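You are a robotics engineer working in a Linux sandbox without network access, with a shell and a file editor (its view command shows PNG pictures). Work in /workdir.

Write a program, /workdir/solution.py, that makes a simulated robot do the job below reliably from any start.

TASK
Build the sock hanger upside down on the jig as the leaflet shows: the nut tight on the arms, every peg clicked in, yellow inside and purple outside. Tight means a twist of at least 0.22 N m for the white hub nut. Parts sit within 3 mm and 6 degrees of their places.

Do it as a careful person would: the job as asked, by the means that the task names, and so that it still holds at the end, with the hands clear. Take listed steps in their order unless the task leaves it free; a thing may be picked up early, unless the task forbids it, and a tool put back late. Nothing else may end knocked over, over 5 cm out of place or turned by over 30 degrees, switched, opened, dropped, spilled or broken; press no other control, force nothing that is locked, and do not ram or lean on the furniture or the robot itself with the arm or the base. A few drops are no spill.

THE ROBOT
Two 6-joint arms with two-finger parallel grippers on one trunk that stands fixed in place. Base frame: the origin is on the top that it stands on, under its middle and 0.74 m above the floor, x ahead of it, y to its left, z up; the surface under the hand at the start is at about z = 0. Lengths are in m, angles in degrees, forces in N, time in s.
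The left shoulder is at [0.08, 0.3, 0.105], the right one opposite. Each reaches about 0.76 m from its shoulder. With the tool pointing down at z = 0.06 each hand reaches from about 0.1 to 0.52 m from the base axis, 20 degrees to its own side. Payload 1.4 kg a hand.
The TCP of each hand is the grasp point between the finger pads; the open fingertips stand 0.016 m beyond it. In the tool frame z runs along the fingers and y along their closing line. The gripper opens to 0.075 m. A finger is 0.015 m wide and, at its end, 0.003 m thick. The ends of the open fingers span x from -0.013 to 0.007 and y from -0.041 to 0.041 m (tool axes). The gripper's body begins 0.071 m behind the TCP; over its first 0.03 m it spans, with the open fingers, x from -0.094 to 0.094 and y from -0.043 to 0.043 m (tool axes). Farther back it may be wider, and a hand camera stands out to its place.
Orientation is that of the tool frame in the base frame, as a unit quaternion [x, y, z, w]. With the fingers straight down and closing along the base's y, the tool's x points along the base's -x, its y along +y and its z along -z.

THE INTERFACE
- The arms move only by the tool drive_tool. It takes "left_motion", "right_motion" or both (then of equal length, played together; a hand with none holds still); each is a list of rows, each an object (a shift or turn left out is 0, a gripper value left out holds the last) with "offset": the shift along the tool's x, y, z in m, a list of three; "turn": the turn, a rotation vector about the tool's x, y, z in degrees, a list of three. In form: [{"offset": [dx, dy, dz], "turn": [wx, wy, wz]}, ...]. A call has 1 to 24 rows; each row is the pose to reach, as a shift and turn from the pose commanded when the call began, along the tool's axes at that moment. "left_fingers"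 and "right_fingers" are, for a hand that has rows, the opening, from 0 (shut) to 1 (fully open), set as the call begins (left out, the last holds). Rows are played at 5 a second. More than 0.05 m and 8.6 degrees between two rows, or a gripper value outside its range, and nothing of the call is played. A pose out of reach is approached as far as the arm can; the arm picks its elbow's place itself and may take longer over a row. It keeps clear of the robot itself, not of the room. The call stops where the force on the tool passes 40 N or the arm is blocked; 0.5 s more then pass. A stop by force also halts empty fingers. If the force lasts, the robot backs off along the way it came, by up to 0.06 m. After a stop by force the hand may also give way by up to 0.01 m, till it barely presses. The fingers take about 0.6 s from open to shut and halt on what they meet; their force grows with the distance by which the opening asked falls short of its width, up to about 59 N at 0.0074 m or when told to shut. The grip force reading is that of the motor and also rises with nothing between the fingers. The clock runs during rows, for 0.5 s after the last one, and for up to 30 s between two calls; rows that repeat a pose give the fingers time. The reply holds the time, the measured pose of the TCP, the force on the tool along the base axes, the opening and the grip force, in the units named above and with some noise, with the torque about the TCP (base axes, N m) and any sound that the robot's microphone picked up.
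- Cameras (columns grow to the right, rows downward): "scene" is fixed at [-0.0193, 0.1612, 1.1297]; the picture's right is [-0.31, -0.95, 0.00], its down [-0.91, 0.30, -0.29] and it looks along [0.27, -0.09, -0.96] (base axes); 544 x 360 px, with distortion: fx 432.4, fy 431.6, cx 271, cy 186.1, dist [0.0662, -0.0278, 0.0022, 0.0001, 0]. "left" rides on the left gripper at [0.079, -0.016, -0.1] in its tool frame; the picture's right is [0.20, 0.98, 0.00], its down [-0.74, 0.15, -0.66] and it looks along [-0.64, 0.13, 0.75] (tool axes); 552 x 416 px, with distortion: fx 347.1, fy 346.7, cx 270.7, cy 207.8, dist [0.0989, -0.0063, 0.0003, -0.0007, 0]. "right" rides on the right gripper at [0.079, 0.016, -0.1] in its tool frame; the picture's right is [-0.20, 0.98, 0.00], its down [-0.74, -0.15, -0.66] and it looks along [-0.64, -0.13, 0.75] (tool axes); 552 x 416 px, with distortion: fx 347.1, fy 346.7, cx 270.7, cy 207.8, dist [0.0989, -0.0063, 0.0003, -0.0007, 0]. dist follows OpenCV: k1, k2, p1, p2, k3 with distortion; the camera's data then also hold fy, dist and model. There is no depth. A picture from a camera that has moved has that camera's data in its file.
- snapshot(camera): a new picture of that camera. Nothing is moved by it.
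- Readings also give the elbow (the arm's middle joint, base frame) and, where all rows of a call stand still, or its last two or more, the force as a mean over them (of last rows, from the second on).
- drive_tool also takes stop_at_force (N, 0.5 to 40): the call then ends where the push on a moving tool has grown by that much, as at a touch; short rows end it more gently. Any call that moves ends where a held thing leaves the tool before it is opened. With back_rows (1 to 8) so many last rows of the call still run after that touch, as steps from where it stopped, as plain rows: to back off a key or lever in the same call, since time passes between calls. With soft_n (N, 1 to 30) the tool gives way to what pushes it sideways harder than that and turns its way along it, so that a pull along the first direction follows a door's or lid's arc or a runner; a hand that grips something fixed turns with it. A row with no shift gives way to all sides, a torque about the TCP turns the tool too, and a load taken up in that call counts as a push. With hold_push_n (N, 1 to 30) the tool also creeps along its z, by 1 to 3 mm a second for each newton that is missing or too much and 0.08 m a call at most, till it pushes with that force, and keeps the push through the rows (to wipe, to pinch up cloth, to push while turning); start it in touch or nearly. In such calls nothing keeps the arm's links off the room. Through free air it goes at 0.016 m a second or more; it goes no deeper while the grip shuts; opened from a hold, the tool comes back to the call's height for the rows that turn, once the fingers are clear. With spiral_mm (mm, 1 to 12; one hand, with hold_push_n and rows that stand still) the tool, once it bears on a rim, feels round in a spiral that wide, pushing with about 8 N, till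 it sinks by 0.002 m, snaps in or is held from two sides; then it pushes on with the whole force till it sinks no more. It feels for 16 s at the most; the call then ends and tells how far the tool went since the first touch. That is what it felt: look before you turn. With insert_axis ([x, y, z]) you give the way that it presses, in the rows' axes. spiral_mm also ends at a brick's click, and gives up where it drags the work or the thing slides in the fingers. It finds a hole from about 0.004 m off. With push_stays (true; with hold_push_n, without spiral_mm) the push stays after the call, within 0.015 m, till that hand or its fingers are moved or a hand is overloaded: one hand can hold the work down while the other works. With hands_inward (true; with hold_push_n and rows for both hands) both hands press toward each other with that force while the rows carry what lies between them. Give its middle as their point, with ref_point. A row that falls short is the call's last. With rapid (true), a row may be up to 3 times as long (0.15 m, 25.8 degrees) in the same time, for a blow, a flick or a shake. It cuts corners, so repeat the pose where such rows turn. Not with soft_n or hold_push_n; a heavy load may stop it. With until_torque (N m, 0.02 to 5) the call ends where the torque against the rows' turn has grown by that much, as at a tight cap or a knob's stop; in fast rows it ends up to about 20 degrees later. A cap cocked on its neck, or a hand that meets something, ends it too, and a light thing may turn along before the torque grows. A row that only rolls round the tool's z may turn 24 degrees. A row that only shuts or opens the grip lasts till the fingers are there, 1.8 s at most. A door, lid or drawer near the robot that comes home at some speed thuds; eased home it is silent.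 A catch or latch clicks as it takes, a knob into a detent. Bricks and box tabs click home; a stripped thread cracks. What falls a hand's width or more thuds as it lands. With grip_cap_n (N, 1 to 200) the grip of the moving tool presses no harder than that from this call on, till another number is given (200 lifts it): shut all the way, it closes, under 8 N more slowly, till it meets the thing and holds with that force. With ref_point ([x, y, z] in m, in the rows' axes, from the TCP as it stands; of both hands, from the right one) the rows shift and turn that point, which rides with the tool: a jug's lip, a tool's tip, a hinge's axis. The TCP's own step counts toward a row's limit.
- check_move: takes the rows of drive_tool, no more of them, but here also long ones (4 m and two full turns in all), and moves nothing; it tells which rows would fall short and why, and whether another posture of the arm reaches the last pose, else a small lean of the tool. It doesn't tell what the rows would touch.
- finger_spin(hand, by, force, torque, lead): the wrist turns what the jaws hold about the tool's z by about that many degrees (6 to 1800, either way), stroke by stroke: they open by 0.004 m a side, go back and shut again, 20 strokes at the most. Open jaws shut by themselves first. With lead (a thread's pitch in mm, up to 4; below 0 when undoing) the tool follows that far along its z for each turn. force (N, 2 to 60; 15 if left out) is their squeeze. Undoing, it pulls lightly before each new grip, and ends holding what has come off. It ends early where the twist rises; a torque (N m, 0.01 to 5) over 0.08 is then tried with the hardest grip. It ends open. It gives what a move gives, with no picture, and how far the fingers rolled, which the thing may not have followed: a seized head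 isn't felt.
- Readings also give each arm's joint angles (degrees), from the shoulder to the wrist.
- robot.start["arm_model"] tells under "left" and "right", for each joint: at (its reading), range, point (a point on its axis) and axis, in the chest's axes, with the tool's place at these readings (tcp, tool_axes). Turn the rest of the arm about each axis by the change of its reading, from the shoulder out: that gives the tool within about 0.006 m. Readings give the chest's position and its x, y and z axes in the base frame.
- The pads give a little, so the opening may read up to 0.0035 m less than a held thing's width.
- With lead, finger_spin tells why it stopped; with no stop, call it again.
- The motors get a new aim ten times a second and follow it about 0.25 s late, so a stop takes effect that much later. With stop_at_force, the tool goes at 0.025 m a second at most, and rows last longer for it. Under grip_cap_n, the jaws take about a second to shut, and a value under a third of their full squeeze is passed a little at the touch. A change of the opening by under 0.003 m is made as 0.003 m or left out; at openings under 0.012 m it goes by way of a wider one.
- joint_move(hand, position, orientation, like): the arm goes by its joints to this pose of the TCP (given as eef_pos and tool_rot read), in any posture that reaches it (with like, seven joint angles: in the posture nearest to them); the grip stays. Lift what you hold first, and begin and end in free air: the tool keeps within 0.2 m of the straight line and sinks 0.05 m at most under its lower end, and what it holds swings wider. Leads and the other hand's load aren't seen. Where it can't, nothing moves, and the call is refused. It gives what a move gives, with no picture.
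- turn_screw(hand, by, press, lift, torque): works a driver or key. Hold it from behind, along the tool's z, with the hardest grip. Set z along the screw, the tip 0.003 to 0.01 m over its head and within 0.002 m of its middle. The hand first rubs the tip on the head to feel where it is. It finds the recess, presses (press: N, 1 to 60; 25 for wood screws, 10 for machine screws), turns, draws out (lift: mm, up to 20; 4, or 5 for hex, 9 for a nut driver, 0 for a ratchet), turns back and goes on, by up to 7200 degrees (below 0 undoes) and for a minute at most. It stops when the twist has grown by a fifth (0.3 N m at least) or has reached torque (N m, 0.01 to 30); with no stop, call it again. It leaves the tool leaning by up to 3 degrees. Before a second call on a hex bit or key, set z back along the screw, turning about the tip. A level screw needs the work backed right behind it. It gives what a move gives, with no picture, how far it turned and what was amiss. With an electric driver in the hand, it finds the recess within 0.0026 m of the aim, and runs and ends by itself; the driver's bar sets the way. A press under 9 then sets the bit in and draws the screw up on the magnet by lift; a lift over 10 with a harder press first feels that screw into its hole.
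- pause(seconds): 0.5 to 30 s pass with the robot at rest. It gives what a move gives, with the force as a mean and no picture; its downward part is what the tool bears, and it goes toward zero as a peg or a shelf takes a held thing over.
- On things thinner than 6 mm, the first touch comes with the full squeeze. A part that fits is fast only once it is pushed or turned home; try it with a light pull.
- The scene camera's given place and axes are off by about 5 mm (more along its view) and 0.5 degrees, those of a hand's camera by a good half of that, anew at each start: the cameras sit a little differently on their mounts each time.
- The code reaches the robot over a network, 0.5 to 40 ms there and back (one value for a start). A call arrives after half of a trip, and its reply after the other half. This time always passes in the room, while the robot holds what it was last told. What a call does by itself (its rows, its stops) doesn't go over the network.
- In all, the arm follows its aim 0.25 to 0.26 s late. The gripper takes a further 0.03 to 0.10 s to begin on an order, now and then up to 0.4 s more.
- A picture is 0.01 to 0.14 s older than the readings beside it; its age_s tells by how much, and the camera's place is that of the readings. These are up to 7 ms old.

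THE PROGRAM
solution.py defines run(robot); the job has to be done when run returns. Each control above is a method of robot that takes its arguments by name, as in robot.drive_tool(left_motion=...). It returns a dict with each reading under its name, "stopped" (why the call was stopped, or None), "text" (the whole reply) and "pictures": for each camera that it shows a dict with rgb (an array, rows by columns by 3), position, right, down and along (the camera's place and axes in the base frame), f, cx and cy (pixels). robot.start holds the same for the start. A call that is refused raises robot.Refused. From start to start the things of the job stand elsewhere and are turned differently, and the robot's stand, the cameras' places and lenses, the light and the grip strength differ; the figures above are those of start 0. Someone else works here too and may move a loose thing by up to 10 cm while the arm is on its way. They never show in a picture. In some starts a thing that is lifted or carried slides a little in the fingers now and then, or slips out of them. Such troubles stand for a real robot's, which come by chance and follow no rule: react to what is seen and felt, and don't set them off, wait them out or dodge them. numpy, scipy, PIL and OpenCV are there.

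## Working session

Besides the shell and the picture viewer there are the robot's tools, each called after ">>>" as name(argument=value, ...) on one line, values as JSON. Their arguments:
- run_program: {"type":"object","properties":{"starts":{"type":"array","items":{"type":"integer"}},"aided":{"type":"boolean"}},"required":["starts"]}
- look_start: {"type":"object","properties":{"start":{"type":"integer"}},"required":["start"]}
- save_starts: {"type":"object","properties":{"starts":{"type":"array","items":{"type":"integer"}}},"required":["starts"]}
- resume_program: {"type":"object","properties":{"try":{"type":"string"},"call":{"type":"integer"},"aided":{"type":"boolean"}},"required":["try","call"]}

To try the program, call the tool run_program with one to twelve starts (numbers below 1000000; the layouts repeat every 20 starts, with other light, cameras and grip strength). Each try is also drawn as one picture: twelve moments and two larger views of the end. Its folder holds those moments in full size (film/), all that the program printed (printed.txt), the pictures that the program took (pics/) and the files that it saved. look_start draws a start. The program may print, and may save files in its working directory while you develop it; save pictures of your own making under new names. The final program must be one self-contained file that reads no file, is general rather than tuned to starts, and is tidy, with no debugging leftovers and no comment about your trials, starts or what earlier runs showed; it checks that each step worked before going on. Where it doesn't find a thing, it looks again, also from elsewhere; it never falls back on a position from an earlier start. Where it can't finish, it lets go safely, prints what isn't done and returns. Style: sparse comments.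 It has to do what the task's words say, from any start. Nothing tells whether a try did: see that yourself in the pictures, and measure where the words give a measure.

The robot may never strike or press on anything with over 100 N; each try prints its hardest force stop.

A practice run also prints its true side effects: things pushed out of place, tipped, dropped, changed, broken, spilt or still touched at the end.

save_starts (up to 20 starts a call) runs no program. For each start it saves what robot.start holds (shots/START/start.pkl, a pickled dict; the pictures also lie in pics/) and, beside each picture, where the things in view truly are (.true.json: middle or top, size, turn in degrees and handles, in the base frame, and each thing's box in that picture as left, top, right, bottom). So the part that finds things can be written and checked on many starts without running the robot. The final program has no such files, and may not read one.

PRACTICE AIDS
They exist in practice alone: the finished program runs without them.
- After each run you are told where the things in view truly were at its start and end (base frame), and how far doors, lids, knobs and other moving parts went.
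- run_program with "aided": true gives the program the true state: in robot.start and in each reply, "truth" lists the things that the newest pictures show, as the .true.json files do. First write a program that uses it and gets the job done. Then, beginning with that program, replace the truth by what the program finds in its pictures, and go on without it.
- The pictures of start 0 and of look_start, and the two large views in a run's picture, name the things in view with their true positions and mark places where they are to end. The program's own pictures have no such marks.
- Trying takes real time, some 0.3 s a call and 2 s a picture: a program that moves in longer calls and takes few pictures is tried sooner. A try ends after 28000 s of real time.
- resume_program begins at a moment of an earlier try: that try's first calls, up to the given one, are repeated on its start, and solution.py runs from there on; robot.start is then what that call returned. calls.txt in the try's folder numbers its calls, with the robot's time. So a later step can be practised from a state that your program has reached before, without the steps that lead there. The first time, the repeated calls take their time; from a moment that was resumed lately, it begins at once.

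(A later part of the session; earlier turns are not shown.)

View /workdir/v/a.png

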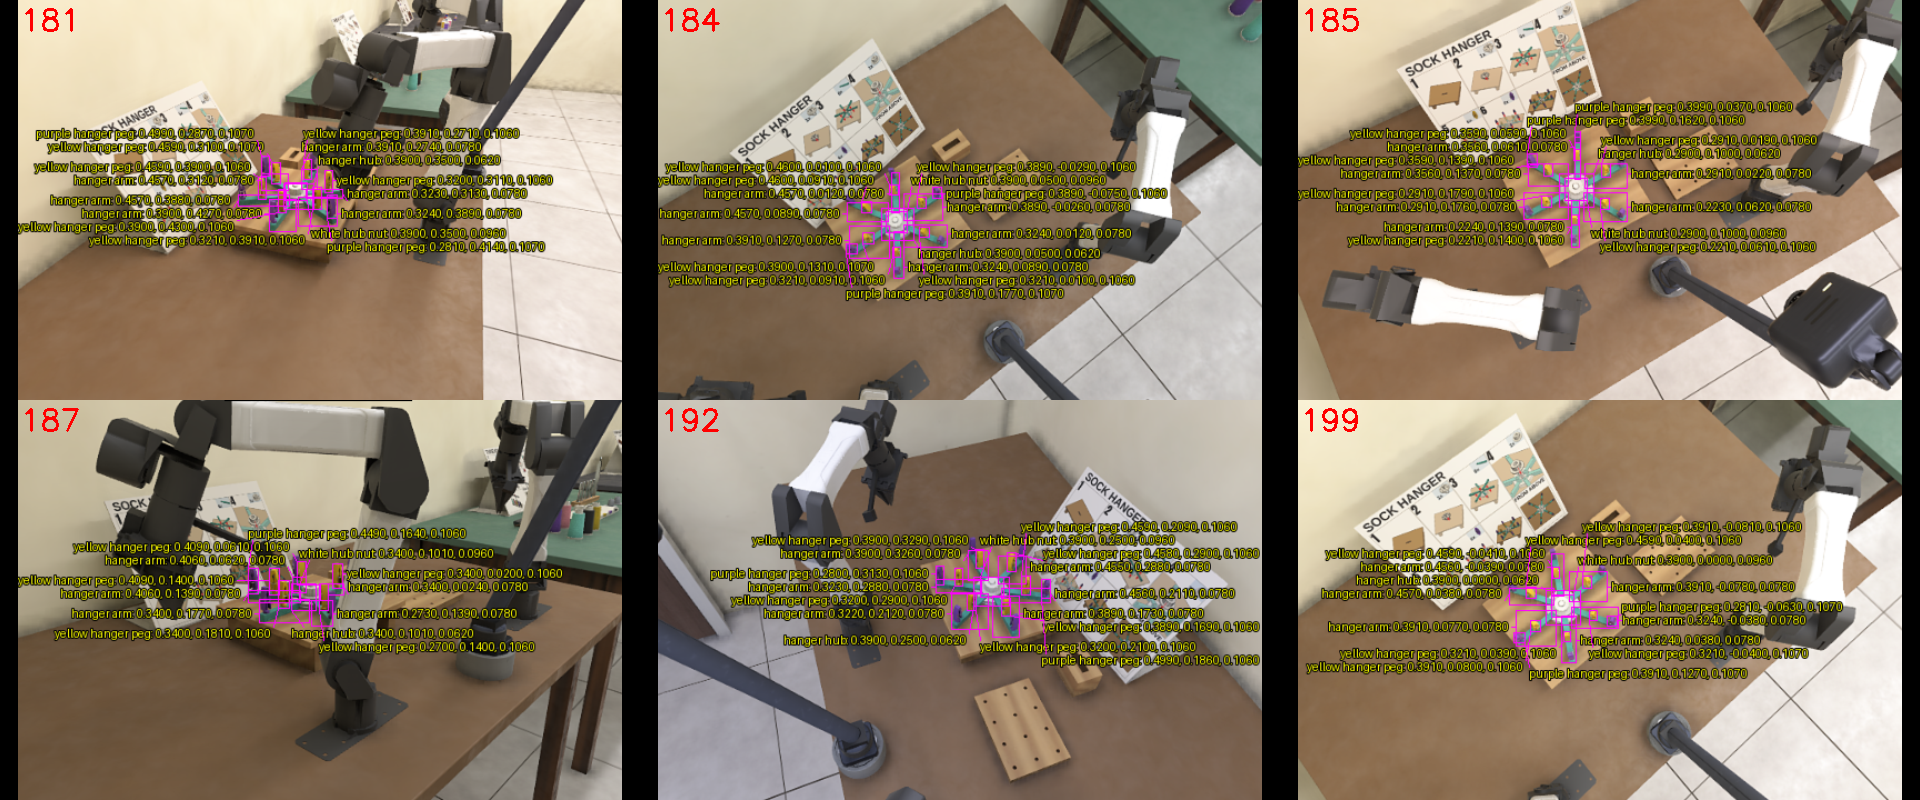

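>>> run_program(starts=[300,306,309,310,313,316])

```text
start 300: the program ran to its end; ended at 1981 s after 1317 calls; force stops 1, the hardest at 40 N; side effects: none; picture: runs/055_start300/film.png
truly, at the start (base frame, m): hanger hub middle [0.376, -0.387, 0.029], turned 163.0 degrees; hanger arm middle [0.1, 0.109, 0.008], turned 26.0 degrees; hanger arm middle [0.329, 0.235, 0.008], turned 178.0 degrees; hanger arm middle [0.3, 0.304, 0.008], turned -22.0 degrees; hanger arm middle [0.494, 0.342, 0.008], turned -86.0 degrees; hanger arm middle [0.172, 0.302, 0.008], turned 54.0 degrees; yellow hanger peg middle [0.227, -0.19, 0.037], turned -90.0 degrees; yellow hanger peg middle [0.275, -0.24, 0.037], turned -90.0 degrees; yellow hanger peg middle [0.227, -0.29, 0.037], turned -90.0 degrees; yellow hanger peg middle [0.275, -0.34, 0.037], turned -90.0 degrees; yellow hanger peg middle [0.323, -0.24, 0.037], turned -90.0 degrees; yellow hanger peg middle [0.323, -0.29, 0.037], turned -90.0 degrees; purple hanger peg middle [0.227, -0.24, 0.037], turned -90.0 degrees; purple hanger peg middle [0.227, -0.34, 0.037], turned -90.0 degrees; purple hanger peg middle [0.275, -0.19, 0.037], turned -90.0 degrees; purple hanger peg middle [0.275, -0.29, 0.037], turned -90.0 degrees
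truly, at the end (base frame, m): hanger hub middle [0.339, 0.051, 0.062], turned -90.0 degrees; hanger arm middle [0.339, 0.127, 0.078], turned 90.0 degrees; hanger arm middle [0.273, 0.09, 0.078], turned 150.0 degrees; hanger arm middle [0.34, -0.026, 0.078], turned -90.0 degrees; hanger arm middle [0.406, 0.012, 0.078], turned -30.0 degrees; hanger arm middle [0.273, 0.012, 0.078], turned -150.0 degrees; hanger arm middle [0.406, 0.089, 0.078], turned 30.0 degrees; white hub nut middle [0.339, 0.051, 0.096], turned 105.0 degrees; yellow hanger peg middle [0.339, 0.131, 0.106], turned -91.0 degrees; yellow hanger peg middle [0.27, 0.011, 0.106], turned -150.0 degrees; yellow hanger peg middle [0.27, 0.091, 0.106], turned -31.0 degrees; yellow hanger peg middle [0.409, 0.011, 0.106], turned -29.0 degrees; yellow hanger peg middle [0.409, 0.091, 0.106], turned -149.0 degrees; yellow hanger peg middle [0.34, -0.029, 0.106], turned -89.0 degrees; purple hanger peg middle [0.449, 0.114, 0.106], turned 30.0 degrees; purple hanger peg middle [0.23, 0.115, 0.106], turned -28.0 degrees
The sock hanger is built, true to 1.4 mm.

start 306: the program ran to its end; ended at 2143 s after 1323 calls; force stops 0; side effects: none; picture: runs/055_start306/film.png
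truly, at the start (base frame, m): hanger hub middle [0.184, -0.183, 0.041], turned 32.0 degrees; hanger arm middle [0.276, 0.284, 0.008], turned 27.0 degrees; hanger arm middle [0.624, 0.404, 0.008], turned -35.0 degrees; hanger arm middle [0.328, 0.415, 0.008], turned 124.0 degrees; hanger arm middle [0.534, 0.553, 0.008], turned 26.0 degrees; hanger arm middle [0.678, 0.3, 0.008], turned -154.0 degrees; hanger arm middle [0.773, 0.269, 0.008], turned -128.0 degrees; white hub nut middle [0.213, -0.233, 0.011], turned -131.0 degrees; yellow hanger peg middle [0.203, 0.094, 0.037], turned -135.0 degrees; yellow hanger peg middle [0.202, 0.025, 0.037], turned -135.0 degrees; yellow hanger peg middle [0.132, 0.023, 0.037], turned -135.0 degrees; yellow hanger peg middle [0.131, -0.046, 0.037], turned -135.0 degrees; yellow hanger peg middle [0.235, -0.009, 0.037], turned -135.0 degrees; yellow hanger peg middle [0.2, -0.045, 0.037], turned -135.0 degrees; purple hanger peg middle [0.168, 0.059, 0.037], turned -135.0 degrees; purple hanger peg middle [0.097, -0.012, 0.037], turned -135.0 degrees
truly, at the end (base frame, m): hanger hub middle [0.452, 0.184, 0.062], turned 45.0 degrees; hanger arm middle [0.399, 0.129, 0.078], turned -135.0 degrees; hanger arm middle [0.527, 0.165, 0.078], turned -15.0 degrees; hanger arm middle [0.432, 0.257, 0.078], turned 106.0 degrees; hanger arm middle [0.506, 0.239, 0.078], turned 46.0 degrees; hanger arm middle [0.378, 0.204, 0.078], turned 165.0 degrees; hanger arm middle [0.472, 0.11, 0.078], turned -75.0 degrees; white hub nut middle [0.452, 0.184, 0.096], turned -84.0 degrees; yellow hanger peg middle [0.431, 0.26, 0.107], turned -75.0 degrees; yellow hanger peg middle [0.396, 0.127, 0.106], turned -135.0 degrees; yellow hanger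 peg middle [0.375, 0.204, 0.106], turned -14.0 degrees; yellow hanger peg middle [0.53, 0.164, 0.106], turned -16.0 degrees; yellow hanger peg middle [0.473, 0.107, 0.106], turned -74.0 degrees; yellow hanger peg middle [0.508, 0.241, 0.106], turned -134.0 degrees; purple hanger peg middle [0.364, 0.095, 0.106], turned -135.0 degrees; purple hanger peg middle [0.575, 0.152, 0.106], turned -15.0 degrees
The sock hanger is built, true to 1.9 mm.

start 309: the program ran to its end; ended at 2556 s after 1543 calls; force stops 1, the hardest at 40 N; side effects: none; picture: runs/055_start309/film.png
truly, at the start (base frame, m): hanger hub middle [0.183, -0.238, 0.041], turned 47.0 degrees; hanger arm middle [0.533, 0.587, 0.008], turned 167.0 degrees; hanger arm middle [0.643, 0.494, 0.008], turned -110.0 degrees; hanger arm middle [0.622, 0.308, 0.008], turned 139.0 degrees; hanger arm middle [0.335, 0.501, 0.008], turned 108.0 degrees; hanger arm middle [0.725, 0.23, 0.008], turned -141.0 degrees; hanger arm middle [0.782, 0.352, 0.008], turned 55.0 degrees; white hub nut middle [0.086, -0.146, 0.011], turned -43.0 degrees; yellow hanger peg middle [0.203, 0.094, 0.037], turned -135.0 degrees; yellow hanger peg middle [0.202, 0.025, 0.037], turned -135.0 degrees; yellow hanger peg middle [0.132, 0.023, 0.037], turned -135.0 degrees; yellow hanger peg middle [0.131, -0.046, 0.037], turned -135.0 degrees; yellow hanger peg middle [0.235, -0.009, 0.037], turned -135.0 degrees; yellow hanger peg middle [0.2, -0.045, 0.037], turned -135.0 degrees; purple hanger peg middle [0.168, 0.059, 0.037], turned -135.0 degrees; purple hanger peg middle [0.097, -0.012, 0.037], turned -135.0 degrees
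truly, at the end (base frame, m): hanger hub middle [0.453, 0.184, 0.062], turned -135.0 degrees; hanger arm middle [0.398, 0.131, 0.078], turned -136.0 degrees; hanger arm middle [0.508, 0.238, 0.078], turned 44.0 degrees; hanger arm middle [0.379, 0.205, 0.078], turned 165.0 degrees; hanger arm middle [0.433, 0.258, 0.078], turned 104.0 degrees; hanger arm middle [0.472, 0.11, 0.078], turned -76.0 degrees; hanger arm middle [0.527, 0.165, 0.078], turned -15.0 degrees; white hub nut middle [0.453, 0.184, 0.096], turned 62.0 degrees; yellow hanger peg middle [0.395, 0.128, 0.106], turned -136.0 degrees; yellow hanger peg middle [0.433, 0.262, 0.106], turned -78.0 degrees; yellow hanger peg middle [0.375, 0.206, 0.106], turned -15.0 degrees; yellow hanger peg middle [0.53, 0.164, 0.106], turned -15.0 degrees; yellow hanger peg middle [0.51, 0.241, 0.106], turned -137.0 degrees; yellow hanger peg middle [0.472, 0.107, 0.106], turned -75.0 degrees; purple hanger peg middle [0.362, 0.097, 0.107], turned -137.0 degrees; purple hanger peg middle [0.331, 0.218, 0.106], turned 165.0 degrees
The sock hanger is built, true to 1.7 mm.

start 310: the program ran to its end; ended at 1865 s after 1228 calls; force stops 0; side effects: none; picture: runs/055_start310/film.png
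truly, at the start (base frame, m): hanger hub middle [0.615, -0.246, 0.041], turned -144.0 degrees; hanger arm middle [0.437, 0.386, 0.008], turned 135.0 degrees; hanger arm middle [0.213, 0.179, 0.008], turned -14.0 degrees; hanger arm middle [0.551, 0.343, 0.008], turned -121.0 degrees; hanger arm middle [0.292, 0.331, 0.008], turned -163.0 degrees; hanger arm middle [0.352, 0.486, 0.008], turned 104.0 degrees; hanger arm middle [0.584, 0.536, 0.008], turned 52.0 degrees; white hub nut middle [0.155, -0.12, 0.011], turned -22.0 degrees; yellow hanger peg middle [0.277, -0.09, 0.037], turned -90.0 degrees; yellow hanger peg middle [0.325, -0.14, 0.037], turned -90.0 degrees; yellow hanger peg middle [0.277, -0.19, 0.037], turned -90.0 degrees; yellow hanger peg middle [0.325, -0.24, 0.037], turned -90.0 degrees; yellow hanger peg middle [0.373, -0.14, 0.037], turned -90.0 degrees; yellow hanger peg middle [0.373, -0.19, 0.037], turned -90.0 degrees; purple hanger peg middle [0.277, -0.14, 0.037], turned -90.0 degrees; purple hanger peg middle [0.277, -0.24, 0.037], turned -90.0 degrees
truly, at the end (base frame, m): hanger hub middle [0.39, 0.15, 0.062], turned 90.0 degrees; hanger arm middle [0.323, 0.112, 0.078], turned -150.0 degrees; hanger arm middle [0.389, 0.074, 0.078], turned -91.0 degrees; hanger arm middle [0.324, 0.189, 0.078], turned 151.0 degrees; hanger arm middle [0.39, 0.227, 0.078], turned 91.0 degrees; hanger arm middle [0.457, 0.189, 0.078], turned 30.0 degrees; hanger arm middle [0.456, 0.112, 0.078], turned -31.0 degrees; white hub nut middle [0.39, 0.15, 0.096], turned -4.0 degrees; yellow hanger peg middle [0.39, 0.231, 0.106], turned -89.0 degrees; yellow hanger peg middle [0.459, 0.191, 0.106], turned 29.0 degrees; yellow hanger peg middle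 [0.459, 0.11, 0.106], turned -32.0 degrees; yellow hanger peg middle [0.389, 0.071, 0.106], turned -90.0 degrees; yellow hanger peg middle [0.321, 0.191, 0.106], turned -30.0 degrees; yellow hanger peg middle [0.32, 0.111, 0.106], turned -149.0 degrees; purple hanger peg middle [0.499, 0.214, 0.106], turned 31.0 degrees; purple hanger peg middle [0.281, 0.088, 0.106], turned -150.0 degrees
The sock hanger is built, true to 1.9 mm.

start 313: the program ran to its end; ended at 2565 s after 1435 calls; force stops 2, the hardest at 122 N; side effects: none; picture: runs/055_start313/film.png
truly, at the start (base frame, m): hanger hub middle [0.454, -0.235, 0.029], turned -27.0 degrees; hanger arm middle [0.202, 0.29, 0.008], turned -133.0 degrees; hanger arm middle [0.288, 0.421, 0.008], turned -85.0 degrees; hanger arm middle [0.348, 0.449, 0.008], turned -86.0 degrees; hanger arm middle [0.43, 0.293, 0.008], turned 8.0 degrees; hanger arm middle [0.476, 0.516, 0.008], turned 101.0 degrees; hanger arm middle [0.556, 0.384, 0.008], turned 60.0 degrees; white hub nut middle [0.679, -0.189, 0.011], turned 166.0 degrees; yellow hanger peg middle [0.277, -0.14, 0.037], turned -90.0 degrees; yellow hanger peg middle [0.325, -0.19, 0.037], turned -90.0 degrees; yellow hanger peg middle [0.277, -0.24, 0.037], turned -90.0 degrees; yellow hanger peg middle [0.325, -0.29, 0.037], turned -90.0 degrees; yellow hanger peg middle [0.373, -0.19, 0.037], turned -90.0 degrees; yellow hanger peg middle [0.373, -0.24, 0.037], turned -90.0 degrees; purple hanger peg middle [0.277, -0.19, 0.037], turned -90.0 degrees; purple hanger peg middle [0.277, -0.29, 0.037], turned -90.0 degrees
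truly, at the end (base frame, m): hanger hub middle [0.39, 0.1, 0.062], turned 90.0 degrees; hanger arm middle [0.39, 0.177, 0.078], turned 90.0 degrees; hanger arm middle [0.323, 0.061, 0.078], turned -151.0 degrees; hanger arm middle [0.324, 0.138, 0.078], turned 151.0 degrees; hanger arm middle [0.39, 0.023, 0.078], turned -91.0 degrees; hanger arm middle [0.456, 0.138, 0.078], turned 31.0 degrees; hanger arm middle [0.456, 0.062, 0.078], turned -29.0 degrees; white hub nut middle [0.39, 0.1, 0.096], turned -173.0 degrees; yellow hanger peg middle [0.39, 0.18, 0.106], turned -91.0 degrees; yellow hanger peg middle [0.459, 0.14, 0.106], turned 30.0 degrees; yellow hanger peg middle [0.39, 0.02, 0.106], turned -89.0 degrees; yellow hanger peg middle [0.321, 0.14, 0.106], turned -29.0 degrees; yellow hanger peg middle [0.32, 0.06, 0.106], turned -150.0 degrees; yellow hanger peg middle [0.459, 0.06, 0.106], turned -29.0 degrees; purple hanger peg middle [0.499, 0.038, 0.106], turned -32.0 degrees; purple hanger peg middle [0.051, 0.131, 0.006], turned -1.0 degrees
The sock hanger is built, true to 1.1 mm.

start 316: the program ran to its end; ended at 1756 s after 1120 calls; force stops 1, the hardest at 40 N; side effects: none; picture: runs/055_start316/film.png
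truly, at the start (base frame, m): hanger hub middle [0.534, -0.187, 0.029], turned -163.0 degrees; hanger arm middle [0.327, 0.382, 0.008], turned 2.0 degrees; hanger arm middle [0.187, 0.233, 0.008], turned -32.0 degrees; hanger arm middle [0.179, 0.544, 0.008], turned -101.0 degrees; hanger arm middle [0.462, 0.318, 0.008], turned 177.0 degrees; hanger arm middle [0.435, 0.521, 0.008], turned 143.0 degrees; hanger arm middle [0.517, 0.507, 0.008], turned 87.0 degrees; white hub nut middle [0.154, -0.265, 0.011], turned 27.0 degrees; yellow hanger peg middle [0.277, -0.09, 0.037], turned -90.0 degrees; yellow hanger peg middle [0.325, -0.14, 0.037], turned -90.0 degrees; yellow hanger peg middle [0.277, -0.19, 0.037], turned -90.0 degrees; yellow hanger peg middle [0.325, -0.24, 0.037], turned -90.0 degrees; yellow hanger peg middle [0.373, -0.19, 0.037], turned -90.0 degrees; purple hanger peg middle [0.277, -0.14, 0.037], turned -90.0 degrees; purple hanger peg middle [0.277, -0.24, 0.037], turned -90.0 degrees; purple hanger peg middle [0.325, -0.09, 0.037], turned -90.0 degrees
truly, at the end (base frame, m): hanger hub middle [0.39, 0.151, 0.062], turned -90.0 degrees; hanger arm middle [0.389, 0.074, 0.078], turned -91.0 degrees; hanger arm middle [0.456, 0.188, 0.078], turned 30.0 degrees; hanger arm middle [0.324, 0.113, 0.078], turned -150.0 degrees; hanger arm middle [0.325, 0.189, 0.078], turned 150.0 degrees; hanger arm middle [0.39, 0.227, 0.078], turned 90.0 degrees; hanger arm middle [0.457, 0.112, 0.078], turned -31.0 degrees; white hub nut middle [0.39, 0.151, 0.096], turned 23.0 degrees; yellow hanger peg middle [0.39, 0.23, 0.106], turned -90.0 degrees; yellow hanger peg middle [0.322, 0.191, 0.106], turned -31.0 degrees; yellow hanger peg middle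 [0.459, 0.19, 0.106], turned 29.0 degrees; yellow hanger peg middle [0.389, 0.071, 0.106], turned -91.0 degrees; yellow hanger peg middle [0.46, 0.11, 0.106], turned -31.0 degrees; yellow hanger peg middle [0.321, 0.111, 0.107], turned -148.0 degrees; purple hanger peg middle [0.499, 0.213, 0.106], turned 31.0 degrees; purple hanger peg middle [0.281, 0.089, 0.106], turned -152.0 degrees
The sock hanger is built, true to 1.4 mm.
```

```bash
cd /workdir; ls; md5sum solution.py final_e.py; ls -d runs/* 2>/dev/null | tail -15; wc -l src/*.py
```

```text
dev
final_a.py
final_b.py
final_c.py
final_d.py
final_e.py
pics
runs
shots
solution.py
src
src_029
src_033
src_041
src_047
src_049
src_052
src_054
start0
v
worlds
a189937ef0ed7d3eb47f505fc07416c5  solution.py
a189937ef0ed7d3eb47f505fc07416c5  final_e.py
runs/053_start263
runs/053_start270
runs/053_start286
runs/054_start181
runs/054_start184
runs/054_start185
runs/054_start187
runs/054_start192
runs/054_start199
runs/055_start300
runs/055_start306
runs/055_start309
runs/055_start310
runs/055_start313
runs/055_start316
   193 src/kin.py
   121 src/look.py
    91 src/models.py
   358 src/motion.py
   381 src/plan.py
   132 src/shape.py
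   577 src/task.py
   198 src/vision.py
   795 src/world.py
  2846 total
```

```bash
cd /workdir; cat dev/tl.py; cat dev/pv.py; cat dev/rp.py
```

```text
import sys,json,glob,os,numpy as np
d=sorted(glob.glob(f'/workdir/runs/*_start{sys.argv[1]}'))[-1] if ':' not in sys.argv[1] else '/workdir/runs/%s_start%s'%tuple(sys.argv[1].split(':'))
a,b=int(sys.argv[2]),int(sys.argv[3])
L=[l.split() for l in open(d+'/calls.txt')]
t0=0;out=''
P=sorted((f for f in glob.glob(d+'/pics/*.json') if '/000_' not in f),key=lambda f:int(os.path.basename(f).split('_')[0]))
PIC=dict(zip([int(l[0]) for l in L if l[3]=='snapshot'],P))
def tcp(f,side):
    j=json.load(open(f)); C=np.eye(4); C[:3,:3]=np.array([j['right'],j['down'],j['along']]).T; C[:3,3]=j['position']
    s=1 if side=='left' else -1
    M=np.eye(4); M[:3,:3]=np.array([[.2*s,.98,0],[-.74,.15*s,-.66],[-.64,.13*s,.75]]).T; M[:3,3]=(.079,-.016*s,-.1)
    return C@np.linalg.inv(M)
for l in L:
    n,t,name=int(l[0]),float(l[1]),l[3]
    if a<=n<=b:
        if name=='snapshot':
            f=[PIC[n]]
            if f:
                side=f[0].split('_')[-1][:-5]; T=tcp(f[0],side)
                out+=f' [{n} {side[0]} %d,%d,%d]\n'%tuple(T[:3,3]*1000)
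            else: out+=' S?'
        else: out+=(' %.1f'%(t-t0) if name=='drive_tool' else ' J' if t-t0<1.1 else ' J%.1f'%(t-t0))+' '.join(l[4:])
    t0=t
print(out.replace('\n',''))
import sys,glob,os,numpy as np,cv2
d='/workdir/runs/%s_start%s'%tuple(sys.argv[1].split(':'))
L=[l.split() for l in open(d+'/calls.txt')]
P=sorted((f for f in glob.glob(d+'/pics/*.png') if '/000_' not in f),key=lambda f:int(os.path.basename(f).split('_')[0]))
PIC=dict(zip([int(l[0]) for l in L if l[3]=='snapshot'],P))
ns=[]
for a in sys.argv[2:]:
    if '-' in a: lo,hi=map(int,a.split('-')); ns+=[n for n in PIC if lo<=n<=hi]
    else: ns.append(int(a))
ims=[]
for n in ns:
    im=cv2.imread(PIC[n]); cv2.putText(im,str(n),(5,25),0,.8,(0,0,255),2); ims.append(im)
c=3 if len(ims)>4 or len(ims)==3 else 2
while len(ims)%c: ims.append(ims[0]*0)
cv2.imwrite('/workdir/v/a.png',np.vstack([np.hstack(ims[k:k+c]) for k in range(0,len(ims),c)]))
# replay the pictures of a tidy run through World
from off import *
np.set_printoptions(precision=3,suppress=True,linewidth=200)
def tidy(a):
    d=rundir(a); C=[l.split() for l in open(d+'/calls.txt')]
    P=sorted((f for f in glob.glob(d+'/pics/*.png') if '/000_' not in f),key=lambda f:int(os.path.basename(f).split('_')[0]))
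    PIC=dict(zip([int(l[0]) for l in C if l[3]=='snapshot'],P)); PIC[-1]=d+'/pics/000_left.png'; PIC[0]=d+'/pics/000_right.png'
    w=World(Belief()); r=pickle.load(open('/workdir/shots/0/start.pkl','rb')); H=[Hand(FakeRobot(r),w,s) for s in SIDE]; H[0].other,H[1].other=H[1],H[0]
    def view(n,opening):
        j=json.load(open(PIC[n][:-4]+'.json')); j['rgb']=cv2.imread(PIC[n])[...,::-1]; h=H['right' in PIC[n]]
        T=pose(Rotation.from_matrix(np.array([j['right'],j['down'],j['along']]).T).as_matrix(),j['position'])@inv(CAMERA_MOUNT[h.side])
        q=inverse(h.side,T)[0]; h.take(Posture(q,h.slack_at(q),opening)); return View(j,h)
    return w,H,PIC,view
if __name__=='__main__':
    w,H,PIC,view=tidy('034:120'); ns=sorted(PIC)
    views=[view(n,.075 if n<=0 else .004) for n in ns[:24]]
    w.survey(sorted(views,key=lambda v:v.hand.side)); print([str(t) for t in w.things if not t.known])
    for n in ns[24:]:
        if n>120: break
        w.update(view(n,.004 if n<116 else .03))
    print([str(t) for t in w.things if not t.known]); B=table_frame(0)@flat(.17,.07,0,-90); print(B[:3,3],w.block.known and (w.block.pose[:3,3],heading(w.block.pose[:3,0])))
    h=H[1]; view(126,.015); q0=h.posture.joints; loc=inv(shifted(h.pose,-.012*UP))@w.hub.pose; view(129,.015); q1=h.posture.joints
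    for q in np.linspace(q0,q1,16):
        T=h.links(q)[0]; p=apply(T@loc,HUB.shape.probes); print(T[:3,3],'%.3f'%p[:,2].min(),'block %.0f'%(1000*BLOCK.shape.distance(apply(inv(B),p)).min()),'pegs %.0f'%(1000*min(PEG.shape.distance(apply(inv(g.pose),p)).min() for g in w.pegs if g.known)))
```

```bash
cd /workdir; ls runs/055_start313 runs/055_start313/film; cat runs/055_start313/printed.txt; wc -l runs/055_start313/calls.txt; ls runs/055_start313/pics | wc -l
```

```text
runs/055_start313:
calls.txt
film
film.png
pics
printed.txt
solution.py

runs/055_start313/film:
00_0s.png
01_48s.png
02_143s.png
03_229s.png
04_362s.png
05_566s.png
06_881s.png
07_1089s.png
08_1340s.png
09_1658s.png
10_2192s.png
11_2565s.png
The sock hanger is built, true to 1.1 mm.
1435 runs/055_start313/calls.txt
652
```

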